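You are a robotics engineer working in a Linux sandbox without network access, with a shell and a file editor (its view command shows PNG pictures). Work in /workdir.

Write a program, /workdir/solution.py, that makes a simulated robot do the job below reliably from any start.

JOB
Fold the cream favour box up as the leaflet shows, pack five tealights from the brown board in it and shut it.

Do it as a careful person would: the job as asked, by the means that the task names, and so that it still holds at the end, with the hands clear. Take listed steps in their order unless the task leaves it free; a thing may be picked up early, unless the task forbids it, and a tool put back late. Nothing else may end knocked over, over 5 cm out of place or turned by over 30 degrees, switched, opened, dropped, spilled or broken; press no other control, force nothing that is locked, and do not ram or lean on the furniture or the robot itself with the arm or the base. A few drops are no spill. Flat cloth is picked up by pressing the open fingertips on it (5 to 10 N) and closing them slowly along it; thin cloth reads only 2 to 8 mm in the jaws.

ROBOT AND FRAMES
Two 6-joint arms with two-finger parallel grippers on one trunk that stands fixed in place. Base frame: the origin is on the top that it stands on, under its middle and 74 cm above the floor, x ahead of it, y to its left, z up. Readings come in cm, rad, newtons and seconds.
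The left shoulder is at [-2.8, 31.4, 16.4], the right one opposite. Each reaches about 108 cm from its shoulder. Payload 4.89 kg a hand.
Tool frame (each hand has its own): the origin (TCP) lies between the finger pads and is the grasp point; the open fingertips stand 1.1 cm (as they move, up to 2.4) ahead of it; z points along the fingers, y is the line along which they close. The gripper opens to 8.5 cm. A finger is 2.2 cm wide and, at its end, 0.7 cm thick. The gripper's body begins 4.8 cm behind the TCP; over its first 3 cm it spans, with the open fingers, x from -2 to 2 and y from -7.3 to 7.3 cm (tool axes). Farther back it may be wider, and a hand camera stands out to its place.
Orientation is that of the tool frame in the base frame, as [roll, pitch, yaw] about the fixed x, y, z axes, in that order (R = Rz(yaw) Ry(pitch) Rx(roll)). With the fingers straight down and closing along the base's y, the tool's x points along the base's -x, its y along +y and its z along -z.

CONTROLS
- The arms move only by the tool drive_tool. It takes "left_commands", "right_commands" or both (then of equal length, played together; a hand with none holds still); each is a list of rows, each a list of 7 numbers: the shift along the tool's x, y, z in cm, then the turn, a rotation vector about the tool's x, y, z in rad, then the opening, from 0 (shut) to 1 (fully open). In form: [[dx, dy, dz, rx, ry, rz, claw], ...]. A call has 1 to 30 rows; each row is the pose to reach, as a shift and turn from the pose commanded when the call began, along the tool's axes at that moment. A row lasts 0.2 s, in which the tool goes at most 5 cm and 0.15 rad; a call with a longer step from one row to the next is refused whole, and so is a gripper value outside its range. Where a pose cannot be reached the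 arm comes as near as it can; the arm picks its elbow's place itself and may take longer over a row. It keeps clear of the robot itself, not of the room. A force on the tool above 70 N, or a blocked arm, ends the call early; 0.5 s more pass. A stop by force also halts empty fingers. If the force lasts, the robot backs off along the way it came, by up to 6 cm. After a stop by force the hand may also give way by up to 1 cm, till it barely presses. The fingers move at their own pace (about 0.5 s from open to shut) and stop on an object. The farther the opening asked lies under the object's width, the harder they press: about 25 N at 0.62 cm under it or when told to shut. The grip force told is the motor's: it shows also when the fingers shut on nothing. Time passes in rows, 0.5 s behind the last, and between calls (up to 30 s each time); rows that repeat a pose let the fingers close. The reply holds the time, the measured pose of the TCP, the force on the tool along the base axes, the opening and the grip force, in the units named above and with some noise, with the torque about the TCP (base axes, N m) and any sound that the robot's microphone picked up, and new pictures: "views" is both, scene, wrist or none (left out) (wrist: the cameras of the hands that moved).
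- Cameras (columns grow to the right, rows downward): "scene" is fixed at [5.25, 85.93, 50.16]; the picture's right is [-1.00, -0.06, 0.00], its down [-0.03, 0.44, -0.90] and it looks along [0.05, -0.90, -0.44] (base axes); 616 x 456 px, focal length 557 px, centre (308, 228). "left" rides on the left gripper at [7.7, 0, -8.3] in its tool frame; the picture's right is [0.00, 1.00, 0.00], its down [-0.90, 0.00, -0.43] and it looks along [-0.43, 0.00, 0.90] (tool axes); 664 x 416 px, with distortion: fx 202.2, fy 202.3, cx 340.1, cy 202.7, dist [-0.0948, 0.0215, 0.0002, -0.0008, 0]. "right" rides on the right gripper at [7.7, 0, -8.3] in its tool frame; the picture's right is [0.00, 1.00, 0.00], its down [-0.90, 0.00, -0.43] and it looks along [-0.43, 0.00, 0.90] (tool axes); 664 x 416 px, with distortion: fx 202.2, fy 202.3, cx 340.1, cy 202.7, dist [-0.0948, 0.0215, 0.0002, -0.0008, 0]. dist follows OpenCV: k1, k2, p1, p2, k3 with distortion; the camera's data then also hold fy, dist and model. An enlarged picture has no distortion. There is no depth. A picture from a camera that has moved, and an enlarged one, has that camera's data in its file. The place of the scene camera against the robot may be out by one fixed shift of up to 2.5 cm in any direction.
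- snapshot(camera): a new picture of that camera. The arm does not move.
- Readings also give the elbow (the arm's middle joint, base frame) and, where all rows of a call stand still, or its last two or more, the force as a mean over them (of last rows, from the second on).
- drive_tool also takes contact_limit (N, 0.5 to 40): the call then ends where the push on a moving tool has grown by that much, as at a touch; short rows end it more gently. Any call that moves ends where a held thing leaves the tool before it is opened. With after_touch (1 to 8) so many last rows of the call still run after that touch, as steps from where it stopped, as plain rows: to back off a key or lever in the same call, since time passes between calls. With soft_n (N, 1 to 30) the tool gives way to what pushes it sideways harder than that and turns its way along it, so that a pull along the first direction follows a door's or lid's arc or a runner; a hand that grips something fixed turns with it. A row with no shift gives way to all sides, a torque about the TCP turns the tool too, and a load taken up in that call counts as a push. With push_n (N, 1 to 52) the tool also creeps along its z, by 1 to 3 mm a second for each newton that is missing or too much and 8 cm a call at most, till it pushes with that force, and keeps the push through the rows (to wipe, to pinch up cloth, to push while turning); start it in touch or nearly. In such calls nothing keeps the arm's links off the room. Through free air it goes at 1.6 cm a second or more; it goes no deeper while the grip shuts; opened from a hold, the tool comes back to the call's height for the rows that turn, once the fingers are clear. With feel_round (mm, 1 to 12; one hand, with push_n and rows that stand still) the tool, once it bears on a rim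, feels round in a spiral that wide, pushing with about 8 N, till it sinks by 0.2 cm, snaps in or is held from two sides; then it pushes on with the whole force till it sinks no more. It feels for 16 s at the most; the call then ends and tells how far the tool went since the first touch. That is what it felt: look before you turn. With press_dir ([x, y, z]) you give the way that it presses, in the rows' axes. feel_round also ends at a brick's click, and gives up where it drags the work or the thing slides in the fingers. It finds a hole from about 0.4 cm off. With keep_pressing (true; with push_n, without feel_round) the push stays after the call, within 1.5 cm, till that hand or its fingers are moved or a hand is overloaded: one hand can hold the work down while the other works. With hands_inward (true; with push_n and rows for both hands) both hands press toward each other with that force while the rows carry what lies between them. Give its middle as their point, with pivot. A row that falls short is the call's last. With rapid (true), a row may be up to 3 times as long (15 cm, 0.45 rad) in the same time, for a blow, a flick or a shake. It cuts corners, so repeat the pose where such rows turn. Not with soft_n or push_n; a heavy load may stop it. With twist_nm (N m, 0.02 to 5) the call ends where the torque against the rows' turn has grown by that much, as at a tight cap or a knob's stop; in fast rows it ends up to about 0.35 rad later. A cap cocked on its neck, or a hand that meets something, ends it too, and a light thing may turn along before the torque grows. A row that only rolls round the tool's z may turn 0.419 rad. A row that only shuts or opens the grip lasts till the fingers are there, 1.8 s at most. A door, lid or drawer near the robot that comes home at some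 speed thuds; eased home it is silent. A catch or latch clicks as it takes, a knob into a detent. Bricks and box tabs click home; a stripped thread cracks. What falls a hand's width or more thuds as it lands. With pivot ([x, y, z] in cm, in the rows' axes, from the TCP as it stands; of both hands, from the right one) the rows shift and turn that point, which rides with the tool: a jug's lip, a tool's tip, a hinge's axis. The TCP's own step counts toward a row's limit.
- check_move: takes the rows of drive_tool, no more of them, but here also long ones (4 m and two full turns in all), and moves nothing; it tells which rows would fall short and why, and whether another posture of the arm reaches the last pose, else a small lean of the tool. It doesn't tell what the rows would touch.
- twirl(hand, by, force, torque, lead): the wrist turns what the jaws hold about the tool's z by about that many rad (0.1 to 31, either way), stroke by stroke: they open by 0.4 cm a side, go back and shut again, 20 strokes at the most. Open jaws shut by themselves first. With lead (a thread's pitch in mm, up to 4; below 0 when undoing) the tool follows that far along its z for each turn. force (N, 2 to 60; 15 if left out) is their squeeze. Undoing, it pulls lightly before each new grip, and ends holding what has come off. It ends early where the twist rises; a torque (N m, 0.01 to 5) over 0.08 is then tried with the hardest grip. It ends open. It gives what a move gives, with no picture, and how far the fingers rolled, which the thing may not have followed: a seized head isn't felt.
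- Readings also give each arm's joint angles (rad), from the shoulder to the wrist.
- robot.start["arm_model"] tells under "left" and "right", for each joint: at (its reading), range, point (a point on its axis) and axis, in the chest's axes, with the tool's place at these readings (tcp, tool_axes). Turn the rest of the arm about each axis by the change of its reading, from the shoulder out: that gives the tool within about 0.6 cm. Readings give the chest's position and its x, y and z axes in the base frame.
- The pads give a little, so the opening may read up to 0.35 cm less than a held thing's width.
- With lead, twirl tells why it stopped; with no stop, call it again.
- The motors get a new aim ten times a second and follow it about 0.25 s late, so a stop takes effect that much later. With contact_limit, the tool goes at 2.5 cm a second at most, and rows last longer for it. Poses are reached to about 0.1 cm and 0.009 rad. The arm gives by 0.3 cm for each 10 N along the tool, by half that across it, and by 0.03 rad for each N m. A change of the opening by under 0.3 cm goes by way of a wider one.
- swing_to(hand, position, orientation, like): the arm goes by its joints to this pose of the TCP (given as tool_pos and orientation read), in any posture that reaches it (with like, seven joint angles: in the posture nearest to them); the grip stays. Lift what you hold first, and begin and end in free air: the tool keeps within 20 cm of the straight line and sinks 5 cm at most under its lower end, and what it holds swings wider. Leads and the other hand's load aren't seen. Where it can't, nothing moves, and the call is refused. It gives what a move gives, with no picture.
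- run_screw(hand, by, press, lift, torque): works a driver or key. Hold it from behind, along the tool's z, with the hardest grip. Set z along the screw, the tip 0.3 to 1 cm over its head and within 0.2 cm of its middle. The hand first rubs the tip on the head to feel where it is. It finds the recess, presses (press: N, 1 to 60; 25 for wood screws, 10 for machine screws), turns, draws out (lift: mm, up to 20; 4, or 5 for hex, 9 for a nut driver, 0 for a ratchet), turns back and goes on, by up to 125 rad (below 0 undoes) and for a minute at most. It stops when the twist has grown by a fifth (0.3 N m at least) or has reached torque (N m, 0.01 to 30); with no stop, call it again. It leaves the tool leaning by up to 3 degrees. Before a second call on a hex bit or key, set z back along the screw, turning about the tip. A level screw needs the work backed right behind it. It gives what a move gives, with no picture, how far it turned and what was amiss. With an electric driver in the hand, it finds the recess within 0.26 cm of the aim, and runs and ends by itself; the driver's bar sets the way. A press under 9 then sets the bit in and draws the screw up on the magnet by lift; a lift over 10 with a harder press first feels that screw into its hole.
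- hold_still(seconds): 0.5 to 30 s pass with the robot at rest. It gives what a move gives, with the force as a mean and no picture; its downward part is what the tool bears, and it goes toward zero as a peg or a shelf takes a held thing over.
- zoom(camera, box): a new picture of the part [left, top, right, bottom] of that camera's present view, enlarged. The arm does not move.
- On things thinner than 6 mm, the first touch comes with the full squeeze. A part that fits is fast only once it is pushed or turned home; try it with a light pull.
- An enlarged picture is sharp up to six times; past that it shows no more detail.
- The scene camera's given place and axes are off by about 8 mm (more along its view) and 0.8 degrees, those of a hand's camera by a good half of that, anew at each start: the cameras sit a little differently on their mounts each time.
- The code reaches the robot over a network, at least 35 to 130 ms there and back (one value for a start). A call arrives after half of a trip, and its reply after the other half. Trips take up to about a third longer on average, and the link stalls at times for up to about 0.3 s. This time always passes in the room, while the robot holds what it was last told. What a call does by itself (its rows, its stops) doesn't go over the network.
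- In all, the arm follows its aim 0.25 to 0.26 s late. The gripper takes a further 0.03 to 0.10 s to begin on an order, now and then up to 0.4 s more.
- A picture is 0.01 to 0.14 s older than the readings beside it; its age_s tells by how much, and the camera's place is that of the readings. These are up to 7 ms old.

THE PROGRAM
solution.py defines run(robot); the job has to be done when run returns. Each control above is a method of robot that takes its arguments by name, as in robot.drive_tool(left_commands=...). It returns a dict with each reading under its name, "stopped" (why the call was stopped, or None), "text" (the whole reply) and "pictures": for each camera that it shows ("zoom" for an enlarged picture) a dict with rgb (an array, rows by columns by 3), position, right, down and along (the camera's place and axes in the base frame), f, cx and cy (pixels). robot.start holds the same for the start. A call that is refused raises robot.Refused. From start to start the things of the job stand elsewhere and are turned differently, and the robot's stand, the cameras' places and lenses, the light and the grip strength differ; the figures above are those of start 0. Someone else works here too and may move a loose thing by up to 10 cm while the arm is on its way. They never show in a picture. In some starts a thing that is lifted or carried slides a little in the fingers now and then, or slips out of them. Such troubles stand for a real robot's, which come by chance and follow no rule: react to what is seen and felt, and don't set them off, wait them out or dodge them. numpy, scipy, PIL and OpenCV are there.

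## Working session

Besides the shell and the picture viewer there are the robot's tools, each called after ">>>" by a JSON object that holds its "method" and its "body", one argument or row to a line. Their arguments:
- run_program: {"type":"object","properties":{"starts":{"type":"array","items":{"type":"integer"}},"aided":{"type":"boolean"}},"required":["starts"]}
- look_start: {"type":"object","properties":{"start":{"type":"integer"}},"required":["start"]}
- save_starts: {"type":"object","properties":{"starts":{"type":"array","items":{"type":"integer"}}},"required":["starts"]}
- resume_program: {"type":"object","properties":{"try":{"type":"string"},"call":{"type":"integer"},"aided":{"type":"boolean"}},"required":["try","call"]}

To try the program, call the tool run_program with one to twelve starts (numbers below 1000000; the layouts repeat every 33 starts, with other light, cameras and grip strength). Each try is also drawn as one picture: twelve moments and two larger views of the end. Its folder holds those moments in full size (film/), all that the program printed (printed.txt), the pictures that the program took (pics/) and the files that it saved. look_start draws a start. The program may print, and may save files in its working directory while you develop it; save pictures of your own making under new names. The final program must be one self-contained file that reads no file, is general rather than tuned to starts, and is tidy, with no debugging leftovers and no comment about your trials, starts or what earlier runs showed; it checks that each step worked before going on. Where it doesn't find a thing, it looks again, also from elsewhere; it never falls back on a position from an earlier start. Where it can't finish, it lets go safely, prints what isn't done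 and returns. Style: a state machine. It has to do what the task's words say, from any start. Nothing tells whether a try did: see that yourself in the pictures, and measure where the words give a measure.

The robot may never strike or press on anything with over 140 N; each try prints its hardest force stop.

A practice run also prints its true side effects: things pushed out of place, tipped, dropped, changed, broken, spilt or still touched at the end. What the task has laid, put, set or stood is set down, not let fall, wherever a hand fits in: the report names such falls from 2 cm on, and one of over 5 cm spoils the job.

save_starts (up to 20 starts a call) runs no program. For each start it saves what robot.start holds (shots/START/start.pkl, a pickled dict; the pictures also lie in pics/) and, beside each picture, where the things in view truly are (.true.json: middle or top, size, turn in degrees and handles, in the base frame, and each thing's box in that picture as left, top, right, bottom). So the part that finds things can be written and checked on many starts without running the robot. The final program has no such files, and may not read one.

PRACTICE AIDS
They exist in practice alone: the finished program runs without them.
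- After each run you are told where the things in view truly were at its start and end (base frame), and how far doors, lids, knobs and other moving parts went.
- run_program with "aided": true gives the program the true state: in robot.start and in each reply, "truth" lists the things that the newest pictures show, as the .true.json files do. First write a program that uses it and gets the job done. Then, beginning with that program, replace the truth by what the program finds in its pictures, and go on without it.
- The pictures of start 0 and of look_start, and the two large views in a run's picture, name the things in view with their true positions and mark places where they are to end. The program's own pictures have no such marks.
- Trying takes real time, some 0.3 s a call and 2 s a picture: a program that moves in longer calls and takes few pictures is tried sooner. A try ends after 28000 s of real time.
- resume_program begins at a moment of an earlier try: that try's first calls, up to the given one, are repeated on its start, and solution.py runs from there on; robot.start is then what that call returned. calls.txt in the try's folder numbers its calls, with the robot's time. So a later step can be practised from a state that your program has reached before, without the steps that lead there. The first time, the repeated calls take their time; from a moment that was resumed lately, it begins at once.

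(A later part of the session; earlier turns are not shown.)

>>> {"method": "run_program", "body": {
  "starts": [1,34,11,44,77,17,110,143],
  "aided": true
}}

```text
start 1: the program crashed; ended at 265 s after 107 calls; force stops 0; side effects: favour is still touched; picture: runs/046_start1/film.png
truly, at the start (base frame, cm): cream favour box middle [18.1, 16.4, 0.2], turned 149.0 degrees; tealight middle [8.1, -24.6, 1.9], turned -115.0 degrees; cream favour box inside top [18.0, 16.3, 0.3], turned 149.0 degrees; tealight middle [24.0, -26.8, 1.9], turned -64.0 degrees; tealight middle [16.7, -21.2, 1.9], turned -98.0 degrees; tealight middle [9.3, -15.7, 1.9], turned -132.0 degrees; tealight middle [25.2, -17.9, 1.9], turned -81.0 degrees; box leaflet middle [47.1, 3.3, 13.3], turned -95.0 degrees; cream favour box left side middle [27.8, 10.5, 0.2], turned to -0.0 degrees (shut 90.0, open 0.0); cream favour box left front ear middle [32.6, 18.4, 0.2], turned to -0.0 degrees (shut 90.0, open 0.0); cream favour box left back ear middle [22.9, 2.7, 0.2], turned to 0.0 degrees (shut 90.0, open 0.0); cream favour box left lid wing middle [17.2, -4.6, 0.2], turned to 0.0 degrees (shut 90.0, open 0.0); cream favour box front wall middle [23.0, 24.4, 0.2], turned to -0.0 degrees (shut 90.0, open 0.0); cream favour box wall top middle [24.5, 26.9, 0.2], turned to -0.0 degrees (shut 90.0, open 0.0)
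truly, at the end (base frame, cm): cream favour box middle [18.3, 16.4, 0.1], turned 149.0 degrees; tealight middle [8.1, -24.7, 1.9], turned -115.0 degrees; cream favour box inside top [18.2, 16.2, 0.3], turned 149.0 degrees; tealight middle [24.0, -26.8, 1.9], turned -64.0 degrees; tealight middle [16.7, -21.3, 1.9], turned -98.0 degrees; tealight middle [9.3, -15.8, 1.9], turned -132.0 degrees; tealight middle [25.2, -17.9, 1.9], turned -81.0 degrees; cream favour box left back ear middle [19.9, 7.9, 2.8], turned to 87.5 degrees (shut 90.0, open 0.0); cream favour box back wall middle [13.5, 8.3, 0.1], turned to 0.2 degrees (shut 90.0, open 0.0); cream favour box left side middle [25.8, 11.9, 2.8], turned to 89.7 degrees (shut 90.0, open 0.0); cream favour box left front ear middle [26.6, 18.9, 2.8], turned to 87.3 degrees (shut 90.0, open 0.0); cream favour box right side middle [11.0, 20.8, 2.8], turned to 91.4 degrees (shut 90.0, open 0.0); cream favour box front wall middle [23.1, 24.4, 0.2], turned to 0.0 degrees (shut 90.0, open 0.0); cream favour box right back ear middle [5.1, 14.0, 2.8], turned to -31.2 degrees (shut 90.0, open 0.0); cream favour box lid middle [9.0, 0.8, 0.2], turned to -0.0 degrees (shut 90.0, open 0.0); cream favour box wall top middle [24.7, 26.9, 0.2], turned to 1.3 degrees (shut 90.0, open 0.0)
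truly, parts that move: cream favour box left side turns from 90 (shut) to 0 (open) degrees: -0 at the start, -0 to 153.8 on the way, 89.7 at the end; cream favour box left front ear turns from 90 (shut) to 0 (open) degrees: -0 at the start, -55.4 to 150.2 on the way, 87.3 at the end; cream favour box left back ear turns from 90 (shut) to 0 (open) degrees: 0 at the start, -53.2 to 148.5 on the way, 87.5 at the end; cream favour box left lid wing turns from 90 (shut) to 0 (open) degrees: 0 at the start, 0 to 0 on the way, 0 at the end; cream favour box front wall turns from 90 (shut) to 0 (open) degrees: -0 at the start, -0.2 to 0.1 on the way, 0 at the end; cream favour box wall top turns from 90 (shut) to 0 (open) degrees: -0 at the start, -0 to 1.5 on the way, 1.3 at the end; cream favour box back wall turns from 90 (shut) to 0 (open) degrees: -0 at the start, -0 to 0.2 on the way, 0.2 at the end; cream favour box right side turns from 90 (shut) to 0 (open) degrees: -0 at the start, -0 to 154.6 on the way, 91.4 at the end
Traceback (most recent call last):
  File "solution.py", line 1306, in attempt
    try: DEV.log('==',f.__name__,*a); f(*a); F.eyes.view_box(F.worker); return
                                      ~^^^^
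  File "solution.py", line 1008, in turn_ear
    self.pinch_fold(lambda state: [EarFold(name, state) for name in names])
    ~~~~~~~~~~~~~~~^^^^^^^^^^^^^^^^^^^^^^^^^^^^^^^^^^^^^^^^^^^^^^^^^^^^^^^^
  File "solution.py", line 992, in pinch_fold
    self.take_stance(make_folds)
    ~~~~~~~~~~~~~~~~^^^^^^^^^^^^
  File "solution.py", line 925, in take_stance
    rig.travel(self.worker, self.poses([hovering(fold.marks[0])])[0])
    ~~~~~~~~~~^^^^^^^^^^^^^^^^^^^^^^^^^^^^^^^^^^^^^^^^^^^^^^^^^^^^^^^
  File "solution.py", line 516, in travel
    self.play({arm: [Pose(p[i], R[i], goal.w) for i in rows[1:]] + [goal]}, 4.9, .149, wait=1)
    ~~~~~~~~~^^^^^^^^^^^^^^^^^^^^^^^^^^^^^^^^^^^^^^^^^^^^^^^^^^^^^^^^^^^^^^^^^^^^^^^^^^^^^^^^^
  File "solution.py", line 423, in play
    raise Trouble(stopped)
<run_path>.Trouble: a pose was out of reach

During handling of the above exception, another exception occurred:

Traceback (most recent call last):
  File "solution.py", line 1323, in run
    group(F.fold_flap,SIDES); group(F.turn_ear,EARS)
                              ~~~~~^^^^^^^^^^^^^^^^^
  File "solution.py", line 1322, in group
    if left: attempt(f,left); tried.append(F.fold.name)
             ~~~~~~~^^^^^^^^
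  File "solution.py", line 1311, in attempt
    F.rig.play({arm:[shifted(arm.aim,max(0,14-arm.aim.p[2])*Z)] for arm in F.rig.arms}); F.eyes.view_box()
    ~~~~~~~~~~^^^^^^^^^^^^^^^^^^^^^^^^^^^^^^^^^^^^^^^^^^^^^^^^^^^^^^^^^^^^^^^^^^^^^^^^^
  File "solution.py", line 423, in play
    raise Trouble(stopped)
<run_path>.Trouble: a pose was out of reach

start 34: the program ran to its end; ended at 1144 s after 475 calls; force stops 0; side effects: none; picture: runs/046_start34/film.png
truly, at the start (base frame, cm): cream favour box middle [18.1, 16.4, 0.2], turned 149.0 degrees; tealight middle [8.1, -24.6, 1.9], turned -115.0 degrees; cream favour box inside top [18.0, 16.3, 0.3], turned 149.0 degrees; tealight middle [24.0, -26.8, 1.9], turned -64.0 degrees; tealight middle [16.7, -21.2, 1.9], turned -98.0 degrees; tealight middle [9.3, -15.7, 1.9], turned -132.0 degrees; tealight middle [25.2, -17.9, 1.9], turned -81.0 degrees; box leaflet middle [47.1, 3.3, 13.3], turned -95.0 degrees; cream favour box left front ear middle [32.6, 18.4, 0.2], turned to -0.0 degrees (shut 90.0, open 0.0); cream favour box left side middle [27.8, 10.5, 0.2], turned to -0.0 degrees (shut 90.0, open 0.0); cream favour box left back ear middle [22.9, 2.7, 0.2], turned to 0.0 degrees (shut 90.0, open 0.0)
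truly, at the end (base frame, cm): cream favour box lid middle [26.8, 19.5, 5.4], turned to 92.5 degrees (shut 90.0, open 0.0); cream favour box wall top middle [29.6, 25.9, 5.4], turned to 94.2 degrees (shut 90.0, open 0.0); cream favour box left lid wing middle [34.3, 16.5, 3.5], turned to 94.8 degrees (shut 90.0, open 0.0); cream favour box back wall middle [24.4, 13.9, 2.8], turned to 87.7 degrees (shut 90.0, open 0.0); cream favour box left side middle [35.0, 16.7, 2.8], turned to 90.5 degrees (shut 90.0, open 0.0); cream favour box lid flap middle [29.3, 25.2, 3.2], turned to 87.2 degrees (shut 90.0, open 0.0); cream favour box inner wall middle [29.4, 25.6, 2.8], turned to 85.0 degrees (shut 90.0, open 0.0); cream favour box front wall middle [29.7, 26.2, 2.8], turned to 89.5 degrees (shut 90.0, open 0.0); cream favour box right lid wing middle [19.6, 22.9, 3.5], turned to 97.3 degrees (shut 90.0, open 0.0); cream favour box right side middle [19.1, 23.5, 2.8], turned to 89.8 degrees (shut 90.0, open 0.0); box leaflet middle [47.1, 3.3, 13.3], turned -95.0 degrees
truly, parts that move: cream favour box left front ear turns from 90 (shut) to 0 (open) degrees: -0 at the start, -47.1 to 150.3 on the way, 89.6 at the end; cream favour box left side turns from 90 (shut) to 0 (open) degrees: -0 at the start, -0 to 151.5 on the way, 90.5 at the end; cream favour box left back ear turns from 90 (shut) to 0 (open) degrees: 0 at the start, -47 to 148.8 on the way, 89.5 at the end; cream favour box back wall turns from 90 (shut) to 0 (open) degrees: -0 at the start, -0.8 to 90.5 on the way, 87.7 at the end; cream favour box front wall turns from 90 (shut) to 0 (open) degrees: -0 at the start, -0.1 to 90.5 on the way, 89.5 at the end; cream favour box right side turns from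 90 (shut) to 0 (open) degrees: -0 at the start, -0 to 155.5 on the way, 89.8 at the end; cream favour box wall top turns from 90 (shut) to 0 (open) degrees: -0 at the start, -0 to 97.7 on the way, 94.2 at the end; cream favour box right back ear turns from 90 (shut) to 0 (open) degrees: 0 at the start, -58.8 to 150.6 on the way, 87.6 at the end

start 11: the program ran to its end; ended at 566 s after 232 calls; force stops 0; side effects: favour front is still touched; favour roll is still touched; favour inner is still touched; picture: runs/046_start11/film.png
truly, at the start (base frame, cm): cream favour box middle [13.4, 22.5, 0.2], turned 3.0 degrees; tealight middle [6.8, -24.2, 1.9], turned -127.0 degrees; cream favour box inside top [13.4, 22.6, 0.3], turned 3.0 degrees; tealight middle [9.9, -15.7, 1.9], turned -144.0 degrees; tealight middle [21.9, -29.6, 1.9], turned -76.0 degrees; tealight middle [24.9, -21.1, 1.9], turned -93.0 degrees; box leaflet middle [47.9, 2.0, 13.3], turned -90.0 degrees; cream favour box right front ear middle [25.2, 13.9, 0.2], turned to -0.0 degrees (shut 90.0, open 0.0); brown board middle [15.9, -22.6, 0.5], turned -110.0 degrees; cream favour box inner wall middle [14.3, 7.2, 0.2], turned to 0.0 degrees (shut 90.0, open 0.0); cream favour box wall top middle [14.1, 10.2, 0.2], turned to -0.0 degrees (shut 90.0, open 0.0); cream favour box right side middle [24.7, 23.1, 0.2], turned to -0.0 degrees (shut 90.0, open 0.0)
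truly, at the end (base frame, cm): cream favour box middle [30.0, -2.3, 13.3], turned -45.0 degrees; tealight middle [6.8, -24.2, 1.9], turned -127.0 degrees; cream favour box inside top [30.0, -2.2, 13.1], turned -45.0 degrees; tealight middle [9.9, -15.7, 1.9], turned -144.0 degrees; tealight middle [21.9, -29.6, 1.9], turned -76.0 degrees; tealight middle [24.9, -21.1, 1.9], turned -93.0 degrees; tealight middle [15.9, -22.6, 1.9], turned -110.0 degrees; cream favour box inner wall middle [34.4, -2.7, 25.5], turned to 91.5 degrees (shut 90.0, open 0.0); cream favour box wall top middle [32.5, -4.5, 25.1], turned to -0.1 degrees (shut 90.0, open 0.0); cream favour box front wall middle [32.0, -3.9, 22.3], turned to -4.7 degrees (shut 90.0, open 0.0); cream favour box left front ear middle [28.2, 5.6, 21.6], turned to 88.2 degrees (shut 90.0, open 0.0); cream favour box left side middle [23.9, 6.2, 16.0], turned to 39.6 degrees (shut 90.0, open 0.0); cream favour box left back ear middle [21.4, 7.5, 7.3], turned to -8.3 degrees (shut 90.0, open 0.0); cream favour box left lid wing middle [27.0, 12.8, 5.0], turned to -1.4 degrees (shut 90.0, open 0.0); cream favour box lid middle [33.7, 5.6, 2.3], turned to 62.6 degrees (shut 90.0, open 0.0); box leaflet middle [55.1, -4.5, 13.3], turned -90.0 degrees
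truly, parts that move: cream favour box right front ear turns from 90 (shut) to 0 (open) degrees: -0 at the start, -58.6 to 149.5 on the way, 80.9 at the end; cream favour box inner wall turns from 90 (shut) to 0 (open) degrees: 0 at the start, 0 to 94.9 on the way, 91.5 at the end; cream favour box wall top turns from 90 (shut) to 0 (open) degrees: -0 at the start, -0.1 to 96.3 on the way, -0.1 at the end; cream favour box right side turns from 90 (shut) to 0 (open) degrees: -0 at the start, -0 to 154.8 on the way, 88.4 at the end; cream favour box back wall turns from 90 (shut) to 0 (open) degrees: -0 at the start, -0.9 to 30.8 on the way, 30.8 at the end; cream favour box right back ear turns from 90 (shut) to 0 (open) degrees: 0 at the start, -58.6 to 149.4 on the way, 87 at the end; cream favour box front wall turns from 90 (shut) to 0 (open) degrees: -0 at the start, -4.7 to 91.2 on the way, -4.7 at the end; cream favour box left side turns from 90 (shut) to 0 (open) degrees: -0 at the start, -0 to 154.4 on the way, 39.6 at the end

start 44: the program crashed; ended at 2 s after 1 calls; force stops 0; side effects: none; picture: runs/046_start44/film.png
truly, at the start (base frame, cm): cream favour box middle [13.4, 22.5, 0.2], turned 3.0 degrees; tealight middle [6.8, -24.2, 1.9], turned -127.0 degrees; cream favour box inside top [13.4, 22.6, 0.3], turned 3.0 degrees; tealight middle [9.9, -15.7, 1.9], turned -144.0 degrees; tealight middle [21.9, -29.6, 1.9], turned -76.0 degrees; tealight middle [24.9, -21.1, 1.9], turned -93.0 degrees; tealight middle [15.9, -22.6, 1.9], turned -110.0 degrees; box leaflet middle [47.9, 2.0, 13.3], turned -90.0 degrees; cream favour box right front ear middle [25.2, 13.9, 0.2], turned to -0.0 degrees (shut 90.0, open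 0.0); brown board middle [15.9, -22.6, 0.5], turned -110.0 degrees
truly, at the end (base frame, cm): cream favour box middle [13.4, 22.5, 0.2], turned 3.0 degrees; tealight middle [6.8, -24.2, 1.9], turned -127.0 degrees; cream favour box inside top [13.4, 22.6, 0.3], turned 3.0 degrees; tealight middle [9.9, -15.7, 1.9], turned -144.0 degrees; tealight middle [21.9, -29.6, 1.9], turned -76.0 degrees; tealight middle [24.9, -21.1, 1.9], turned -93.0 degrees; tealight middle [15.9, -22.6, 1.9], turned -110.0 degrees; box leaflet middle [47.9, 2.0, 13.3], turned -90.0 degrees; cream favour box right front ear middle [25.2, 13.9, 0.2], turned to -0.0 degrees (shut 90.0, open 0.0); brown board middle [15.9, -22.6, 0.5], turned -110.0 degrees
truly, parts that move: cream favour box right front ear turns from 90 (shut) to 0 (open) degrees: -0 at the start, -0 to -0 on the way, -0 at the end
Traceback (most recent call last):
  File "solution.py", line 1316, in run
    eyes.survey(); variant(); eyes.view_box()
    ~~~~~~~~~~~^^
  File "solution.py", line 1266, in survey
    foot=FOOT*[1,a.side,1]; d=(a.pose.p-foot)*[1,1,0]; rig.play({a:[shifted(a.aim,-d*(1-34/norm(d)))]})
                                                       ~~~~~~~~^^^^^^^^^^^^^^^^^^^^^^^^^^^^^^^^^^^^^^^^
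  File "solution.py", line 423, in play
    raise Trouble(stopped)
<run_path>.Trouble: stopped in row 5 (right hand): the arm was blocked (forearm on something outside); the commanded pose is now the measured one

start 77: the program crashed; ended at 410 s after 157 calls; force stops 0; side effects: favour front is still touched; favour flap is still touched; favour left back ear is still touched; favour left front ear is still touched; picture: runs/046_start77/film.png
truly, at the start (base frame, cm): tealight middle [6.8, -24.2, 1.9], turned -127.0 degrees; tealight middle [9.9, -15.7, 1.9], turned -144.0 degrees; tealight middle [21.9, -29.6, 1.9], turned -76.0 degrees; tealight middle [24.9, -21.1, 1.9], turned -93.0 degrees; tealight middle [15.9, -22.6, 1.9], turned -110.0 degrees; box leaflet middle [47.9, 2.0, 13.3], turned -90.0 degrees; cream favour box right front ear middle [25.2, 13.9, 0.2], turned to -0.0 degrees (shut 90.0, open 0.0); cream favour box right side middle [24.7, 23.1, 0.2], turned to -0.0 degrees (shut 90.0, open 0.0); cream favour box inner wall middle [14.3, 7.2, 0.2], turned to 0.0 degrees (shut 90.0, open 0.0)
truly, at the end (base frame, cm): cream favour box middle [24.1, 14.3, 1.1], turned 14.0 degrees; tealight middle [6.8, -24.2, 1.9], turned -127.0 degrees; cream favour box inside top [24.1, 14.5, 1.3], turned 14.0 degrees; tealight middle [9.9, -15.7, 1.9], turned -144.0 degrees; tealight middle [21.9, -29.6, 1.9], turned -76.0 degrees; tealight middle [24.9, -21.1, 1.9], turned -93.0 degrees; tealight middle [15.9, -22.6, 1.9], turned -110.0 degrees; cream favour box left back ear middle [16.9, 18.5, 5.0], turned to 91.6 degrees (shut 90.0, open 0.0); cream favour box front wall middle [26.3, 5.3, 0.1], turned to 8.3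 degrees (shut 90.0, open 0.0); cream favour box left front ear middle [19.8, 6.2, 3.1], turned to 86.9 degrees (shut 90.0, open 0.0); cream favour box wall top middle [27.0, 2.4, 0.1], turned to 0.7 degrees (shut 90.0, open 0.0); cream favour box inner wall middle [27.7, -0.5, 0.2], turned to -0.0 degrees (shut 90.0, open 0.0); cream favour box left side middle [15.5, 11.8, 3.7], turned to 83.3 degrees (shut 90.0, open 0.0); cream favour box back wall middle [21.9, 23.3, 2.3], turned to -3.5 degrees (shut 90.0, open 0.0); cream favour box right front ear middle [31.3, 9.0, 2.8], turned to 85.8 degrees (shut 90.0, open 0.0); cream favour box right back ear middle [28.3, 21.5, 4.7], turned to 87.4 degrees (shut 90.0, open 0.0)
truly, parts that move: cream favour box right front ear turns from 90 (shut) to 0 (open) degrees: -0 at the start, -57.6 to 148.2 on the way, 85.8 at the end; cream favour box right side turns from 90 (shut) to 0 (open) degrees: -0 at the start, -0 to 154.5 on the way, 89 at the end; cream favour box inner wall turns from 90 (shut) to 0 (open) degrees: 0 at the start, 0 to 0 on the way, -0 at the end; cream favour box back wall turns from 90 (shut) to 0 (open) degrees: -0 at the start, -3.5 to 0.4 on the way, -3.5 at the end; cream favour box right back ear turns from 90 (shut) to 0 (open) degrees: 0 at the start, -57.6 to 150.1 on the way, 87.4 at the end; cream favour box front wall turns from 90 (shut) to 0 (open) degrees: -0 at the start, -0.1 to 8.3 on the way, 8.3 at the end; cream favour box left side turns from 90 (shut) to 0 (open) degrees: -0 at the start, -0 to 155.6 on the way, 83.3 at the end; cream favour box lid turns from 90 (shut) to 0 (open) degrees: -0 at the start, -2.1 to 1 on the way, -2.1 at the end
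Traceback (most recent call last):
  File "solution.py", line 1306, in attempt
    try: DEV.log('==',f.__name__,*a); f(*a); F.eyes.view_box(F.worker); return
                                      ~^^^^
  File "solution.py", line 1008, in turn_ear
    self.pinch_fold(lambda state: [EarFold(name, state) for name in names])
    ~~~~~~~~~~~~~~~^^^^^^^^^^^^^^^^^^^^^^^^^^^^^^^^^^^^^^^^^^^^^^^^^^^^^^^^
  File "solution.py", line 997, in pinch_fold
    self.follow([fold.mark(angle) for angle in np.linspace(fold.now, fold.top, 20)], wait=1)
    ~~~~~~~~~~~^^^^^^^^^^^^^^^^^^^^^^^^^^^^^^^^^^^^^^^^^^^^^^^^^^^^^^^^^^^^^^^^^^^^^^^^^^^^^
  File "solution.py", line 934, in follow
    self.rig.play({self.worker: self.poses(marks, offset)}, **options)
    ~~~~~~~~~~~~~^^^^^^^^^^^^^^^^^^^^^^^^^^^^^^^^^^^^^^^^^^^^^^^^^^^^^
  File "solution.py", line 423, in play
    raise Trouble(stopped)
<run_path>.Trouble: a pose was out of reach

During handling of the above exception, another exception occurred:

Traceback (most recent call last):
  File "solution.py", line 1323, in run
    group(F.fold_flap,SIDES); group(F.turn_ear,EARS)
                              ~~~~~^^^^^^^^^^^^^^^^^
  File "solution.py", line 1322, in group
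    if left: attempt(f,left); tried.append(F.fold.name)
             ~~~~~~~^^^^^^^^
  File "solution.py", line 1311, in attempt
    F.rig.play({arm:[shifted(arm.aim,max(0,14-arm.aim.p[2])*Z)] for arm in F.rig.arms}); F.eyes.view_box()
    ~~~~~~~~~~^^^^^^^^^^^^^^^^^^^^^^^^^^^^^^^^^^^^^^^^^^^^^^^^^^^^^^^^^^^^^^^^^^^^^^^^^
  File "solution.py", line 423, in play
    raise Trouble(stopped)
<run_path>.Trouble: a pose was out of reach

start 17: the program ran to its end; ended at 1228 s after 498 calls; force stops 0; side effects: none; picture: runs/046_start17/film.png
truly, at the start (base frame, cm): cream favour box middle [20.5, 19.9, 0.2], turned 19.0 degrees; tealight middle [19.5, -22.5, 1.9], turned -9.0 degrees; cream favour box inside top [20.5, 20.1, 0.3], turned 19.0 degrees; tealight middle [12.7, -8.0, 1.9], turned 42.0 degrees; tealight middle [20.8, -4.2, 1.9], turned 59.0 degrees; tealight middle [27.7, -18.7, 1.9], turned 8.0 degrees; tealight middle [20.2, -13.4, 1.9], turned 25.0 degrees; box leaflet middle [47.2, 11.7, 13.3], turned -88.0 degrees; cream favour box right front ear middle [34.2, 14.8, 0.2], turned to -0.0 degrees (shut 90.0, open 0.0); cream favour box right side middle [31.2, 23.6, 0.2], turned to -0.0 degrees (shut 90.0, open 0.0); cream favour box right back ear middle [28.2, 32.4, 0.2], turned to 0.0 degrees (shut 90.0, open 0.0); brown board middle [20.2, -13.4, 0.5], turned 25.0 degrees; cream favour box front wall middle [23.5, 11.1, 0.2], turned to -0.0 degrees (shut 90.0, open 0.0); cream favour box wall top middle [24.5, 8.3, 0.2], turned to -0.0 degrees (shut 90.0, open 0.0); cream favour box inner wall middle [25.4, 5.5, 0.2], turned to 0.0 degrees (shut 90.0, open 0.0)
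truly, at the end (base frame, cm): cream favour box middle [26.7, 9.9, 0.2], turned -1.0 degrees; cream favour box wall top middle [26.6, 3.6, 5.4], turned to 93.8 degrees (shut 90.0, open 0.0); cream favour box lid flap middle [26.6, 4.7, 6.6], turned to 94.4 degrees (shut 90.0, open 0.0); cream favour box front wall middle [26.6, 3.2, 2.8], turned to 89.5 degrees (shut 90.0, open 0.0); cream favour box right lid wing middle [34.8, 10.0, 5.3], turned to 93.8 degrees (shut 90.0, open 0.0); cream favour box lid middle [26.7, 11.0, 7.1], turned to 78.1 degrees (shut 90.0, open 0.0); cream favour box right side middle [35.4, 9.7, 2.8], turned to 89.7 degrees (shut 90.0, open 0.0); cream favour box left lid wing middle [18.7, 10.3, 5.3], turned to 95.6 degrees (shut 90.0, open 0.0); cream favour box left side middle [18.1, 10.1, 2.8], turned to 90.0 degrees (shut 90.0, open 0.0); brown board middle [17.8, -14.2, 0.5], turned 36.0 degrees; box leaflet middle [47.2, 11.7, 13.3], turned -88.0 degrees; cream favour box back wall middle [26.9, 16.7, 2.8], turned to 86.2 degrees (shut 90.0, open 0.0)
truly, parts that move: cream favour box right front ear turns from 90 (shut) to 0 (open) degrees: -0 at the start, -53.2 to 149.9 on the way, 89.6 at the end; cream favour box right side turns from 90 (shut) to 0 (open) degrees: -0 at the start, -0 to 153.2 on the way, 89.7 at the end; cream favour box right back ear turns from 90 (shut) to 0 (open) degrees: 0 at the start, -53.1 to 149.6 on the way, 87.7 at the end; cream favour box front wall turns from 90 (shut) to 0 (open) degrees: -0 at the start, -0.2 to 90.5 on the way, 89.5 at the end; cream favour box wall top turns from 90 (shut) to 0 (open) degrees: -0 at the start, -0 to 97.9 on the way, 93.8 at the end; cream favour box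 inner wall turns from 90 (shut) to 0 (open) degrees: 0 at the start, 0 to 109.7 on the way, 85.4 at the end; cream favour box back wall turns from 90 (shut) to 0 (open) degrees: -0 at the start, -0.8 to 90.5 on the way, 86.2 at the end; cream favour box left side turns from 90 (shut) to 0 (open) degrees: -0 at the start, -0 to 153.9 on the way, 90 at the end

start 110: the program ran to its end; ended at 1257 s after 539 calls; force stops 0; side effects: none; picture: runs/046_start110/film.png
truly, at the start (base frame, cm): cream favour box middle [13.4, 22.5, 0.2], turned 3.0 degrees; tealight middle [6.8, -24.2, 1.9], turned -127.0 degrees; cream favour box inside top [13.4, 22.6, 0.3], turned 3.0 degrees; tealight middle [9.9, -15.7, 1.9], turned -144.0 degrees; tealight middle [21.9, -29.6, 1.9], turned -76.0 degrees; tealight middle [24.9, -21.1, 1.9], turned -93.0 degrees; tealight middle [15.9, -22.6, 1.9], turned -110.0 degrees; box leaflet middle [47.9, 2.0, 13.3], turned -90.0 degrees; cream favour box right front ear middle [25.2, 13.9, 0.2], turned to -0.0 degrees (shut 90.0, open 0.0); brown board middle [15.9, -22.6, 0.5], turned -110.0 degrees; cream favour box inner wall middle [14.3, 7.2, 0.2], turned to 0.0 degrees (shut 90.0, open 0.0)
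truly, at the end (base frame, cm): cream favour box middle [25.6, 1.7, 0.2], turned 4.0 degrees; tealight middle [31.2, 2.0, 1.3], turned -47.0 degrees; cream favour box inside top [25.6, 1.9, 0.3], turned 4.0 degrees; tealight middle [23.4, 5.2, 1.3], turned -45.0 degrees; tealight middle [20.2, 1.7, 1.3], turned -98.0 degrees; tealight middle [25.8, -1.0, 1.3], turned -96.0 degrees; cream favour box lid flap middle [25.3, 5.8, 15.4], turned to 87.9 degrees (shut 90.0, open 0.0); cream favour box lid middle [25.0, 9.8, 10.2], turned to 56.4 degrees (shut 90.0, open 0.0); cream favour box right lid wing middle [35.1, 10.7, 10.5], turned to -6.5 degrees (shut 90.0, open 0.0); cream favour box left lid wing middle [14.9, 9.2, 10.5], turned to -6.4 degrees (shut 90.0, open 0.0); cream favour box wall top middle [26.1, -4.6, 5.4], turned to 94.7 degrees (shut 90.0, open 0.0); cream favour box right side middle [34.2, 2.3, 2.8], turned to 89.8 degrees (shut 90.0, open 0.0); cream favour box back wall middle [25.0, 10.0, 2.2], turned to 51.2 degrees (shut 90.0, open 0.0); cream favour box inner wall middle [26.0, -4.3, 2.8], turned to 84.5 degrees (shut 90.0, open 0.0); cream favour box front wall middle [26.1, -5.0, 2.8], turned to 89.5 degrees (shut 90.0, open 0.0); cream favour box left side middle [17.0, 1.1, 2.8], turned to 89.8 degrees (shut 90.0, open 0.0)
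truly, parts that move: cream favour box right front ear turns from 90 (shut) to 0 (open) degrees: -0 at the start, -59.4 to 150.1 on the way, 89.6 at the end; cream favour box inner wall turns from 90 (shut) to 0 (open) degrees: 0 at the start, 0 to 109.4 on the way, 84.5 at the end; cream favour box back wall turns from 90 (shut) to 0 (open) degrees: -0 at the start, -0.5 to 90.6 on the way, 51.2 at the end; cream favour box right side turns from 90 (shut) to 0 (open) degrees: -0 at the start, -0 to 155 on the way, 89.8 at the end; cream favour box right back ear turns from 90 (shut) to 0 (open) degrees: 0 at the start, -59.3 to 149.9 on the way, 89 at the end; cream favour box front wall turns from 90 (shut) to 0 (open) degrees: -0 at the start, -0.1 to 90.8 on the way, 89.5 at the end; cream favour box left side turns from 90 (shut) to 0 (open) degrees: -0 at the start, -0 to 154.1 on the way, 89.8 at the end; cream favour box lid turns from 90 (shut) to 0 (open) degrees: -0 at the start, -0 to 96.8 on the way, 56.4 at the end

start 143: the program ran to its end; ended at 1282 s after 563 calls; force stops 1, the hardest at 87 N; side effects: none; picture: runs/046_start143/film.png
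truly, at the start (base frame, cm): cream favour box middle [13.4, 22.5, 0.2], turned 3.0 degrees; tealight middle [6.8, -24.2, 1.9], turned -127.0 degrees; cream favour box inside top [13.4, 22.6, 0.3], turned 3.0 degrees; tealight middle [9.9, -15.7, 1.9], turned -144.0 degrees; tealight middle [21.9, -29.6, 1.9], turned -76.0 degrees; tealight middle [24.9, -21.1, 1.9], turned -93.0 degrees; tealight middle [15.9, -22.6, 1.9], turned -110.0 degrees; box leaflet middle [47.9, 2.0, 13.3], turned -90.0 degrees; cream favour box right front ear middle [25.2, 13.9, 0.2], turned to -0.0 degrees (shut 90.0, open 0.0); cream favour box right side middle [24.7, 23.1, 0.2], turned to -0.0 degrees (shut 90.0, open 0.0); cream favour box inner wall middle [14.3, 7.2, 0.2], turned to 0.0 degrees (shut 90.0, open 0.0); cream favour box wall top middle [14.1, 10.2, 0.2], turned to -0.0 degrees (shut 90.0, open 0.0); brown board middle [15.9, -22.6, 0.5], turned -110.0 degrees; cream favour box front wall middle [13.9, 13.2, 0.2], turned to -0.0 degrees (shut 90.0, open 0.0)
truly, at the end (base frame, cm): cream favour box middle [29.0, -9.8, 0.2], turned 15.0 degrees; tealight middle [34.6, -8.3, 1.3], turned -55.0 degrees; cream favour box inside top [28.9, -9.6, 0.3], turned 15.0 degrees; tealight middle [31.8, -5.2, 1.3], turned -63.0 degrees; tealight middle [26.2, -6.8, 1.3], turned -103.0 degrees; tealight middle [23.7, -10.5, 1.3], turned -91.0 degrees; tealight middle [29.3, -11.4, 1.3], turned -84.0 degrees; cream favour box lid flap middle [27.3, -3.5, 18.4], turned to -2.1 degrees (shut 90.0, open 0.0); cream favour box lid middle [26.8, -1.6, 10.3], turned to 53.0 degrees (shut 90.0, open 0.0); cream favour box right lid wing middle [35.4, -1.4, 10.1], turned to 86.0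 degrees (shut 90.0, open 0.0); cream favour box left lid wing middle [19.2, -5.7, 10.1], turned to 85.1 degrees (shut 90.0, open 0.0); cream favour box wall top middle [30.6, -15.9, 5.5], turned to 90.4 degrees (shut 90.0, open 0.0); cream favour box right back ear middle [32.9, -2.1, 2.8], turned to 88.3 degrees (shut 90.0, open 0.0); cream favour box right side middle [37.3, -7.6, 2.8], turned to 89.8 degrees (shut 90.0, open 0.0); cream favour box back wall middle [26.8, -1.7, 2.2], turned to 51.3 degrees (shut 90.0, open 0.0); cream favour box left back ear middle [21.8, -5.1, 2.8], turned to 89.4 degrees (shut 90.0, open 0.0)
truly, parts that move: cream favour box right front ear turns from 90 (shut) to 0 (open) degrees: -0 at the start, -59.1 to 148.2 on the way, 89.6 at the end; cream favour box right side turns from 90 (shut) to 0 (open) degrees: -0 at the start, -0 to 154.9 on the way, 89.8 at the end; cream favour box inner wall turns from 90 (shut) to 0 (open) degrees: 0 at the start, 0 to 110.1 on the way, 88.8 at the end; cream favour box wall top turns from 90 (shut) to 0 (open) degrees: -0 at the start, -0 to 98.1 on the way, 90.4 at the end; cream favour box front wall turns from 90 (shut) to 0 (open) degrees: -0 at the start, -0.1 to 90.5 on the way, 89.5 at the end; cream favour box back wall turns from 90 (shut) to 0 (open) degrees: -0 at the start, -0.7 to 90.5 on the way, 51.3 at the end; cream favour box right back ear turns from 90 (shut) to 0 (open) degrees: 0 at the start, -59 to 148.8 on the way, 88.3 at the end; cream favour box left side turns from 90 (shut) to 0 (open) degrees: -0 at the start, -0 to 153.3 on the way, 89.3 at the end
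```

```bash
cd /workdir; cat > tools/f.sh <<'EOF'
#!/bin/bash
grep -v "stop: .*by as much" | sed -e 's/  */ /g' -e 's/left/L/g; s/right/R/g; s/front/F/g; s/back/B/g; s/ wall//g; s/\[ /[/g' | cut -c1-${1:-140}
EOF
chmod +x tools/f.sh; for s in 34 17 110 143; do echo "## $s $(grep variant runs/046_start$s/log.txt)";  sed -n '/== shut_lid/,$p' runs/046_start$s/log.txt | grep -v touch | sed -e 's/w 0.0[0-9]* //' | tools/f.sh 120 | head -$([ $s = 34 -o $s = 17 ] && echo 40 || echo 17); done; cat tmp/dryA.out tmp/dryB.out
```

```text
## 34 variant 135 166
== shut_lid
 plan lid 2.4 1 [-0.52 -4.86 -7.8 1.44 -4.6 -6.4 -0.26 -0.58 -99.26]
 [426] lid 44 f [1. 0.2 0.1] z 12.4 hf [-2. 25.7] lid=44.1 
 [430] lid free f [0.5 0.1 1. ] z 12.38 hf [-1.15 0.4 ] B=90.5 
 [433] lid 56 f [1. -0. 0.9] z 10.77 hf [0.78 -0.6 ] lid=55.8 
 [436] lid bent f [1. -0.1 0. ] z 10.8 hf [-1.88 0.3 ] flap=109.1 
 [439] lid guided 62 f [1.3 1.5 0.5] z 9.91 hf [-1.24 0. ] lid=63.3 
 [442] lid guided 68 f [1.9 0.4 1.7] z 9.07 hf [-1.65 -0.6 ] lid=68.7 
 [445] lid guided 74 f [0.3 -0.8 2. ] z 8.09 hf [-1.72 -0.5 ] lid=74.8 flap=102.9 
 [448] lid alone f [0.1 -0.8 1.7] z 8.07 hf [0.15 -0.5 ] flap=98.1 
 [451] lid 82 f [-0.1 -0.1 1.5] z 6.65 hf [0.67 -0.6 ] lid=84.8 flap=94.4 
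 [454] lid 88 f [-0.2 0.2 1.2] z 5.54 hf [-0.41 -0.9 ] lid=92.7 flap=87.4 
 [457] lid 91 f [0.9 0.2 8.5] z 5.46 hf [0.26 0. ] 
 [460] lid press -0.4 -0.4 f [6.5 -0.3 13.7] z 5.42 hf [0.35 0.9 ] 
 [463] lid press 0 3 f [-0.2 -0.6 0.7] z 8.24 hf [-0.78 -0.9 ] 
 [467] lid press 0 3.1 f [0.4 0.7 0. ] z 8.34 hf [0.44 1. ] 
[473] t=1120.8 view R [27.1 20.1 157. ] L B ear=89.5 B=87.7
[476] t=1143.7 view R [27.1 20.1 157. ] 
## 17 variant 150 166
== shut_lid
 plan lid -0.2 1 [-0.21 -10. 2.02 0.4 5. -6.4 0.6 -0.2 96.28]
 plan moved lid 2.3 [26.56 9.8 -1.24]
 shift L 1 3.0 [24. 9.6 20. ] -> [26.56 9.8 -1.24]
[438] t=1113.5 view L [26.6 10. -1. ] 
 plan lid 2.4 -1 [1.9 -5.88 -11.37 1.68 4. -6.4 0.04 -0.57 84.97]
 [450] lid 44 f [2. 0.4 0.4] z 12.46 hf [-5.22 26.8 ] lid=42.7 
 [454] lid free f [1.6 0.1 0.5] z 12.45 hf [0.32 0. ] B=90.5 
 [457] lid 56 f [0.5 0.1 1.1] z 10.86 hf [-0.3 0. ] lid=54.9 
 [460] lid bent f [0.5 -0.6 0.5] z 10.79 hf [-0.8 0.5] flap=112.8 
 [463] lid guided 62 f [0.6 -0.8 0.7] z 9.89 hf [-1.02 -0.4 ] lid=61.9 
 [466] lid guided 68 f [0.4 0.3 1.8] z 9.04 hf [-1.1 -0.2] lid=68.2 flap=110.4 
 [469] lid guided 74 f [0.9 0.1 3.3] z 8.02 hf [-1.52 -1.3 ] lid=73.7 flap=114.0 
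 [472] lid alone f [0.2 -0.3 0.9] z 8.0 hf [-0.7 -0.3] flap=99.5 
 [475] lid 82 f [0.6 -0.6 1. ] z 6.62 hf [-0.8 0.4] lid=84.5 flap=94.8 
 [478] lid 88 f [0.2 0.2 1.8] z 5.54 hf [0.49 0. ] lid=92.7 flap=87.5 
 [481] lid 91 f [0.3 -0.6 2.4] z 5.52 hf [0.4 0.2] 
 [484] lid press -0.4 -0.4 f [-0.4 -0. 3.3] z 5.48 hf [-0.09 0.5 ] B=88.9 
 [487] lid press 0 3 f [-0. 0.7 1.5] z 8.2 hf [0.39 0.3 ] lid=78.1 flap=94.4 
 [491] lid press 0 3.1 f [0. -0.3 0.7] z 8.28 hf [0.19 0.7 ] 
 B 86.0
[496] t=1205.3 view L [26.7 9.9 -1. ] 
 B 86.0
[499] t=1228.2 view L [26.7 9.9 -1. ] 
## 110 variant 181 125
== shut_lid
 plan lid 2.5 -1 [0.3 -6.7 -11.69 1.58 1.76 -6.4 0.22 -0.37 85.46]
 [426] lid 44 f [3.1 2.1 2.2] z 12.24 hf [-2.13 28.1 ] lid=43.7 R wing=56.7 
 [430] lid free f [0.5 0.2 0.7] z 12.24 hf [0.9 -0.2] L wing=56.5 B=90.5 
 [433] lid 56 f [2.5 -0.1 10.8] z 10.87 hf [0.71 0.3 ] lid=49.9 R wing=44.0 L wing=44.0 
 [436] lid bent f [1.2 1.3 5.3] z 10.63 hf [-0.87 0. ] flap=129.5 R wing=41.1 L wing=41.1 
 [439] lid guided 62 f [1.5 -0. 9.4] z 10.02 hf [-1.47 -0.8 ] lid=56.2 top=89.8 inner=89.4 R wing=31.8 L wing=31.8 
 [442] lid guided 68 f [-1.2 0.9 4.9] z 8.92 hf [-1.3 -1.5] flap=133.8 lid=64.1 R wing=21.6 
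 [445] lid guided 74 f [-0.2 0. 2.2] z 8.44 hf [-0.73 -0.4 ] lid=67.9 R wing=16.5 
 [448] lid alone f [1. -0.3 3. ] z 8.39 hf [0.25 -0.3 ] flap=103.1 L wing=16.4 
 [451] lid 82 f [-0.9 -2.2 5.3] z 6.58 hf [-0.71 -0.1 ] lid=83.0 R B ear=91.0 R wing=-5.2 L wing=-5.2 
 [454] lid 88 f [1.4 1.3 4.3] z 5.97 hf [0.21 0.3 ] lid=88.6 
 [457] lid 91 f [0.4 0.2 5.4] z 5.96 hf [-0.78 -0.3 ] 
 [460] lid press -0.4 -0.4 f [-1. -1.6 4.3] z 5.98 hf [0.6 -0.4] 
 [463] lid press 0 3 f [-0.2 -0.4 0.1] z 8.32 hf [-0.38 0.1 ] lid=74.6 B=86.4 L wing=1.8 R wing=2.1 
 [467] lid press 0 3.1 f [0.7 0.3 0.2] z 8.31 hf [0.18 0.3 ] 
 B 50.0
## 143 variant 90 150
== shut_lid
 plan lid 1.8 -1 [2. -2. 3.33 1.23 2.31 -6.4 -0.07 -0.56 84.97]
 [436] lid 44 f [0.8 0.4 0.6] z 12.3 hf [-1.44 26.8 ] lid=43.1 
 [440] lid free f [0.5 -0.8 0.6] z 12.3 hf [0.1 0. ] L wing=86.9 B=90.5 
 [443] lid 56 f [0.5 -0.8 0.3] z 10.54 hf [0.7 0.2] lid=56.1 R wing=87.9 R B ear=90.0 
 [446] lid bent f [-0.9 0.1 0.8] z 10.5 hf [-1.52 0.7 ] flap=72.4 lid=67.3 
 [449] lid guided 62 f [1.4 -0.4 1. ] z 9.58 hf [-2.09 -0.1 ] lid=72.1 
 [452] lid guided 68 f [0.4 1.1 1.2] z 8.69 hf [-1.35 0.7 ] flap=66.9 lid=76.9 
 [455] lid guided 74 f [-0.1 -0.5 1.7] z 7.76 hf [-0.44 0.1 ] flap=53.8 lid=81.7 
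 [458] lid alone f [-0.4 -0.7 0.8] z 7.75 hf [0.13 -0.2 ] flap=51.1 
 [461] lid 82 f [-0.8 0.8 5.3] z 6.55 hf [-0.18 0.1 ] lid=86.8 flap=29.9 
 [464] lid 88 f [0.4 0.7 5.8] z 6.29 hf [0.46 -0.2 ] lid=88.4 flap=11.3 
 [467] lid 91 f [1.3 0.5 0.9] z 6.13 hf [0.1 -0.6] lid=91.0 flap=-6.8 
 [470] lid press -0.4 -0.4 f [0.8 0.3 3.6] z 6.1 hf [0.41 0.2 ] flap=-9.8 
 [473] lid press 0 3 f [0.1 0.2 0. ] z 7.88 hf [-0.56 1.1 ] flap=-5.2 lid=81.9 
 [477] lid press 0 3.1 f [-0.2 0.5 1.5] z 7.99 hf [-0.03 0.2 ] 
 B 51.0
0 00010101100000000 bad 2 sim 1056 cpu 297
2 11001111100000110 bad 0 sim 1137 cpu 465
3 11001101010000000 bad 1 sim 1035 cpu 403
4 01001100010001110 bad 1 sim 1095 cpu 614
5 01001101010000000 bad 0 sim 1053 cpu 305
6 11001111110000000 bad 0 sim 1065 cpu 384
20 11000111110000010 bad 1 sim 1116 cpu 387
21 11001111110000010 bad 3 sim 1089 cpu 536
22 11001111010010000 bad 2 sim 1074 cpu 969
23 0100110001TROUBLE pack_one [(0, [(5.2, 0)])] no free way for the right arm bad 1 sim 755 cpu 223
```

```bash
cd /workdir; pgrep -af dry.py; cat tmp/dryA.out tmp/dryB.out | tail -40; wc -l src/*.py; cat mk.sh
```

```text
0 00010101100000000 bad 2 sim 1056 cpu 297
2 11001111100000110 bad 0 sim 1137 cpu 465
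3 11001101010000000 bad 1 sim 1035 cpu 403
4 01001100010001110 bad 1 sim 1095 cpu 614
5 01001101010000000 bad 0 sim 1053 cpu 305
6 11001111110000000 bad 0 sim 1065 cpu 384
20 11000111110000010 bad 1 sim 1116 cpu 387
21 11001111110000010 bad 3 sim 1089 cpu 536
22 11001111010010000 bad 2 sim 1074 cpu 969
23 0100110001TROUBLE pack_one [(0, [(5.2, 0)])] no free way for the right arm bad 1 sim 755 cpu 223
  342 src/a_geom.py
  192 src/b_rig.py
   29 src/c_eyes.py
  262 src/d_plan.py
  309 src/e_fold.py
   98 src/f_pack.py
   30 src/x1.py
    9 src/x2.py
   50 src/y_truth.py
   21 src/z_dev.py
 1342 total
#!/bin/bash
cd /workdir; cat src/a_geom.py src/b_rig.py src/c_eyes.py src/d_plan.py src/e_fold.py src/f_pack.py src/z_dev.py "$@" > solution.py; python3 -m pyflakes solution.py 2>/dev/null; python3 -m py_compile solution.py
```

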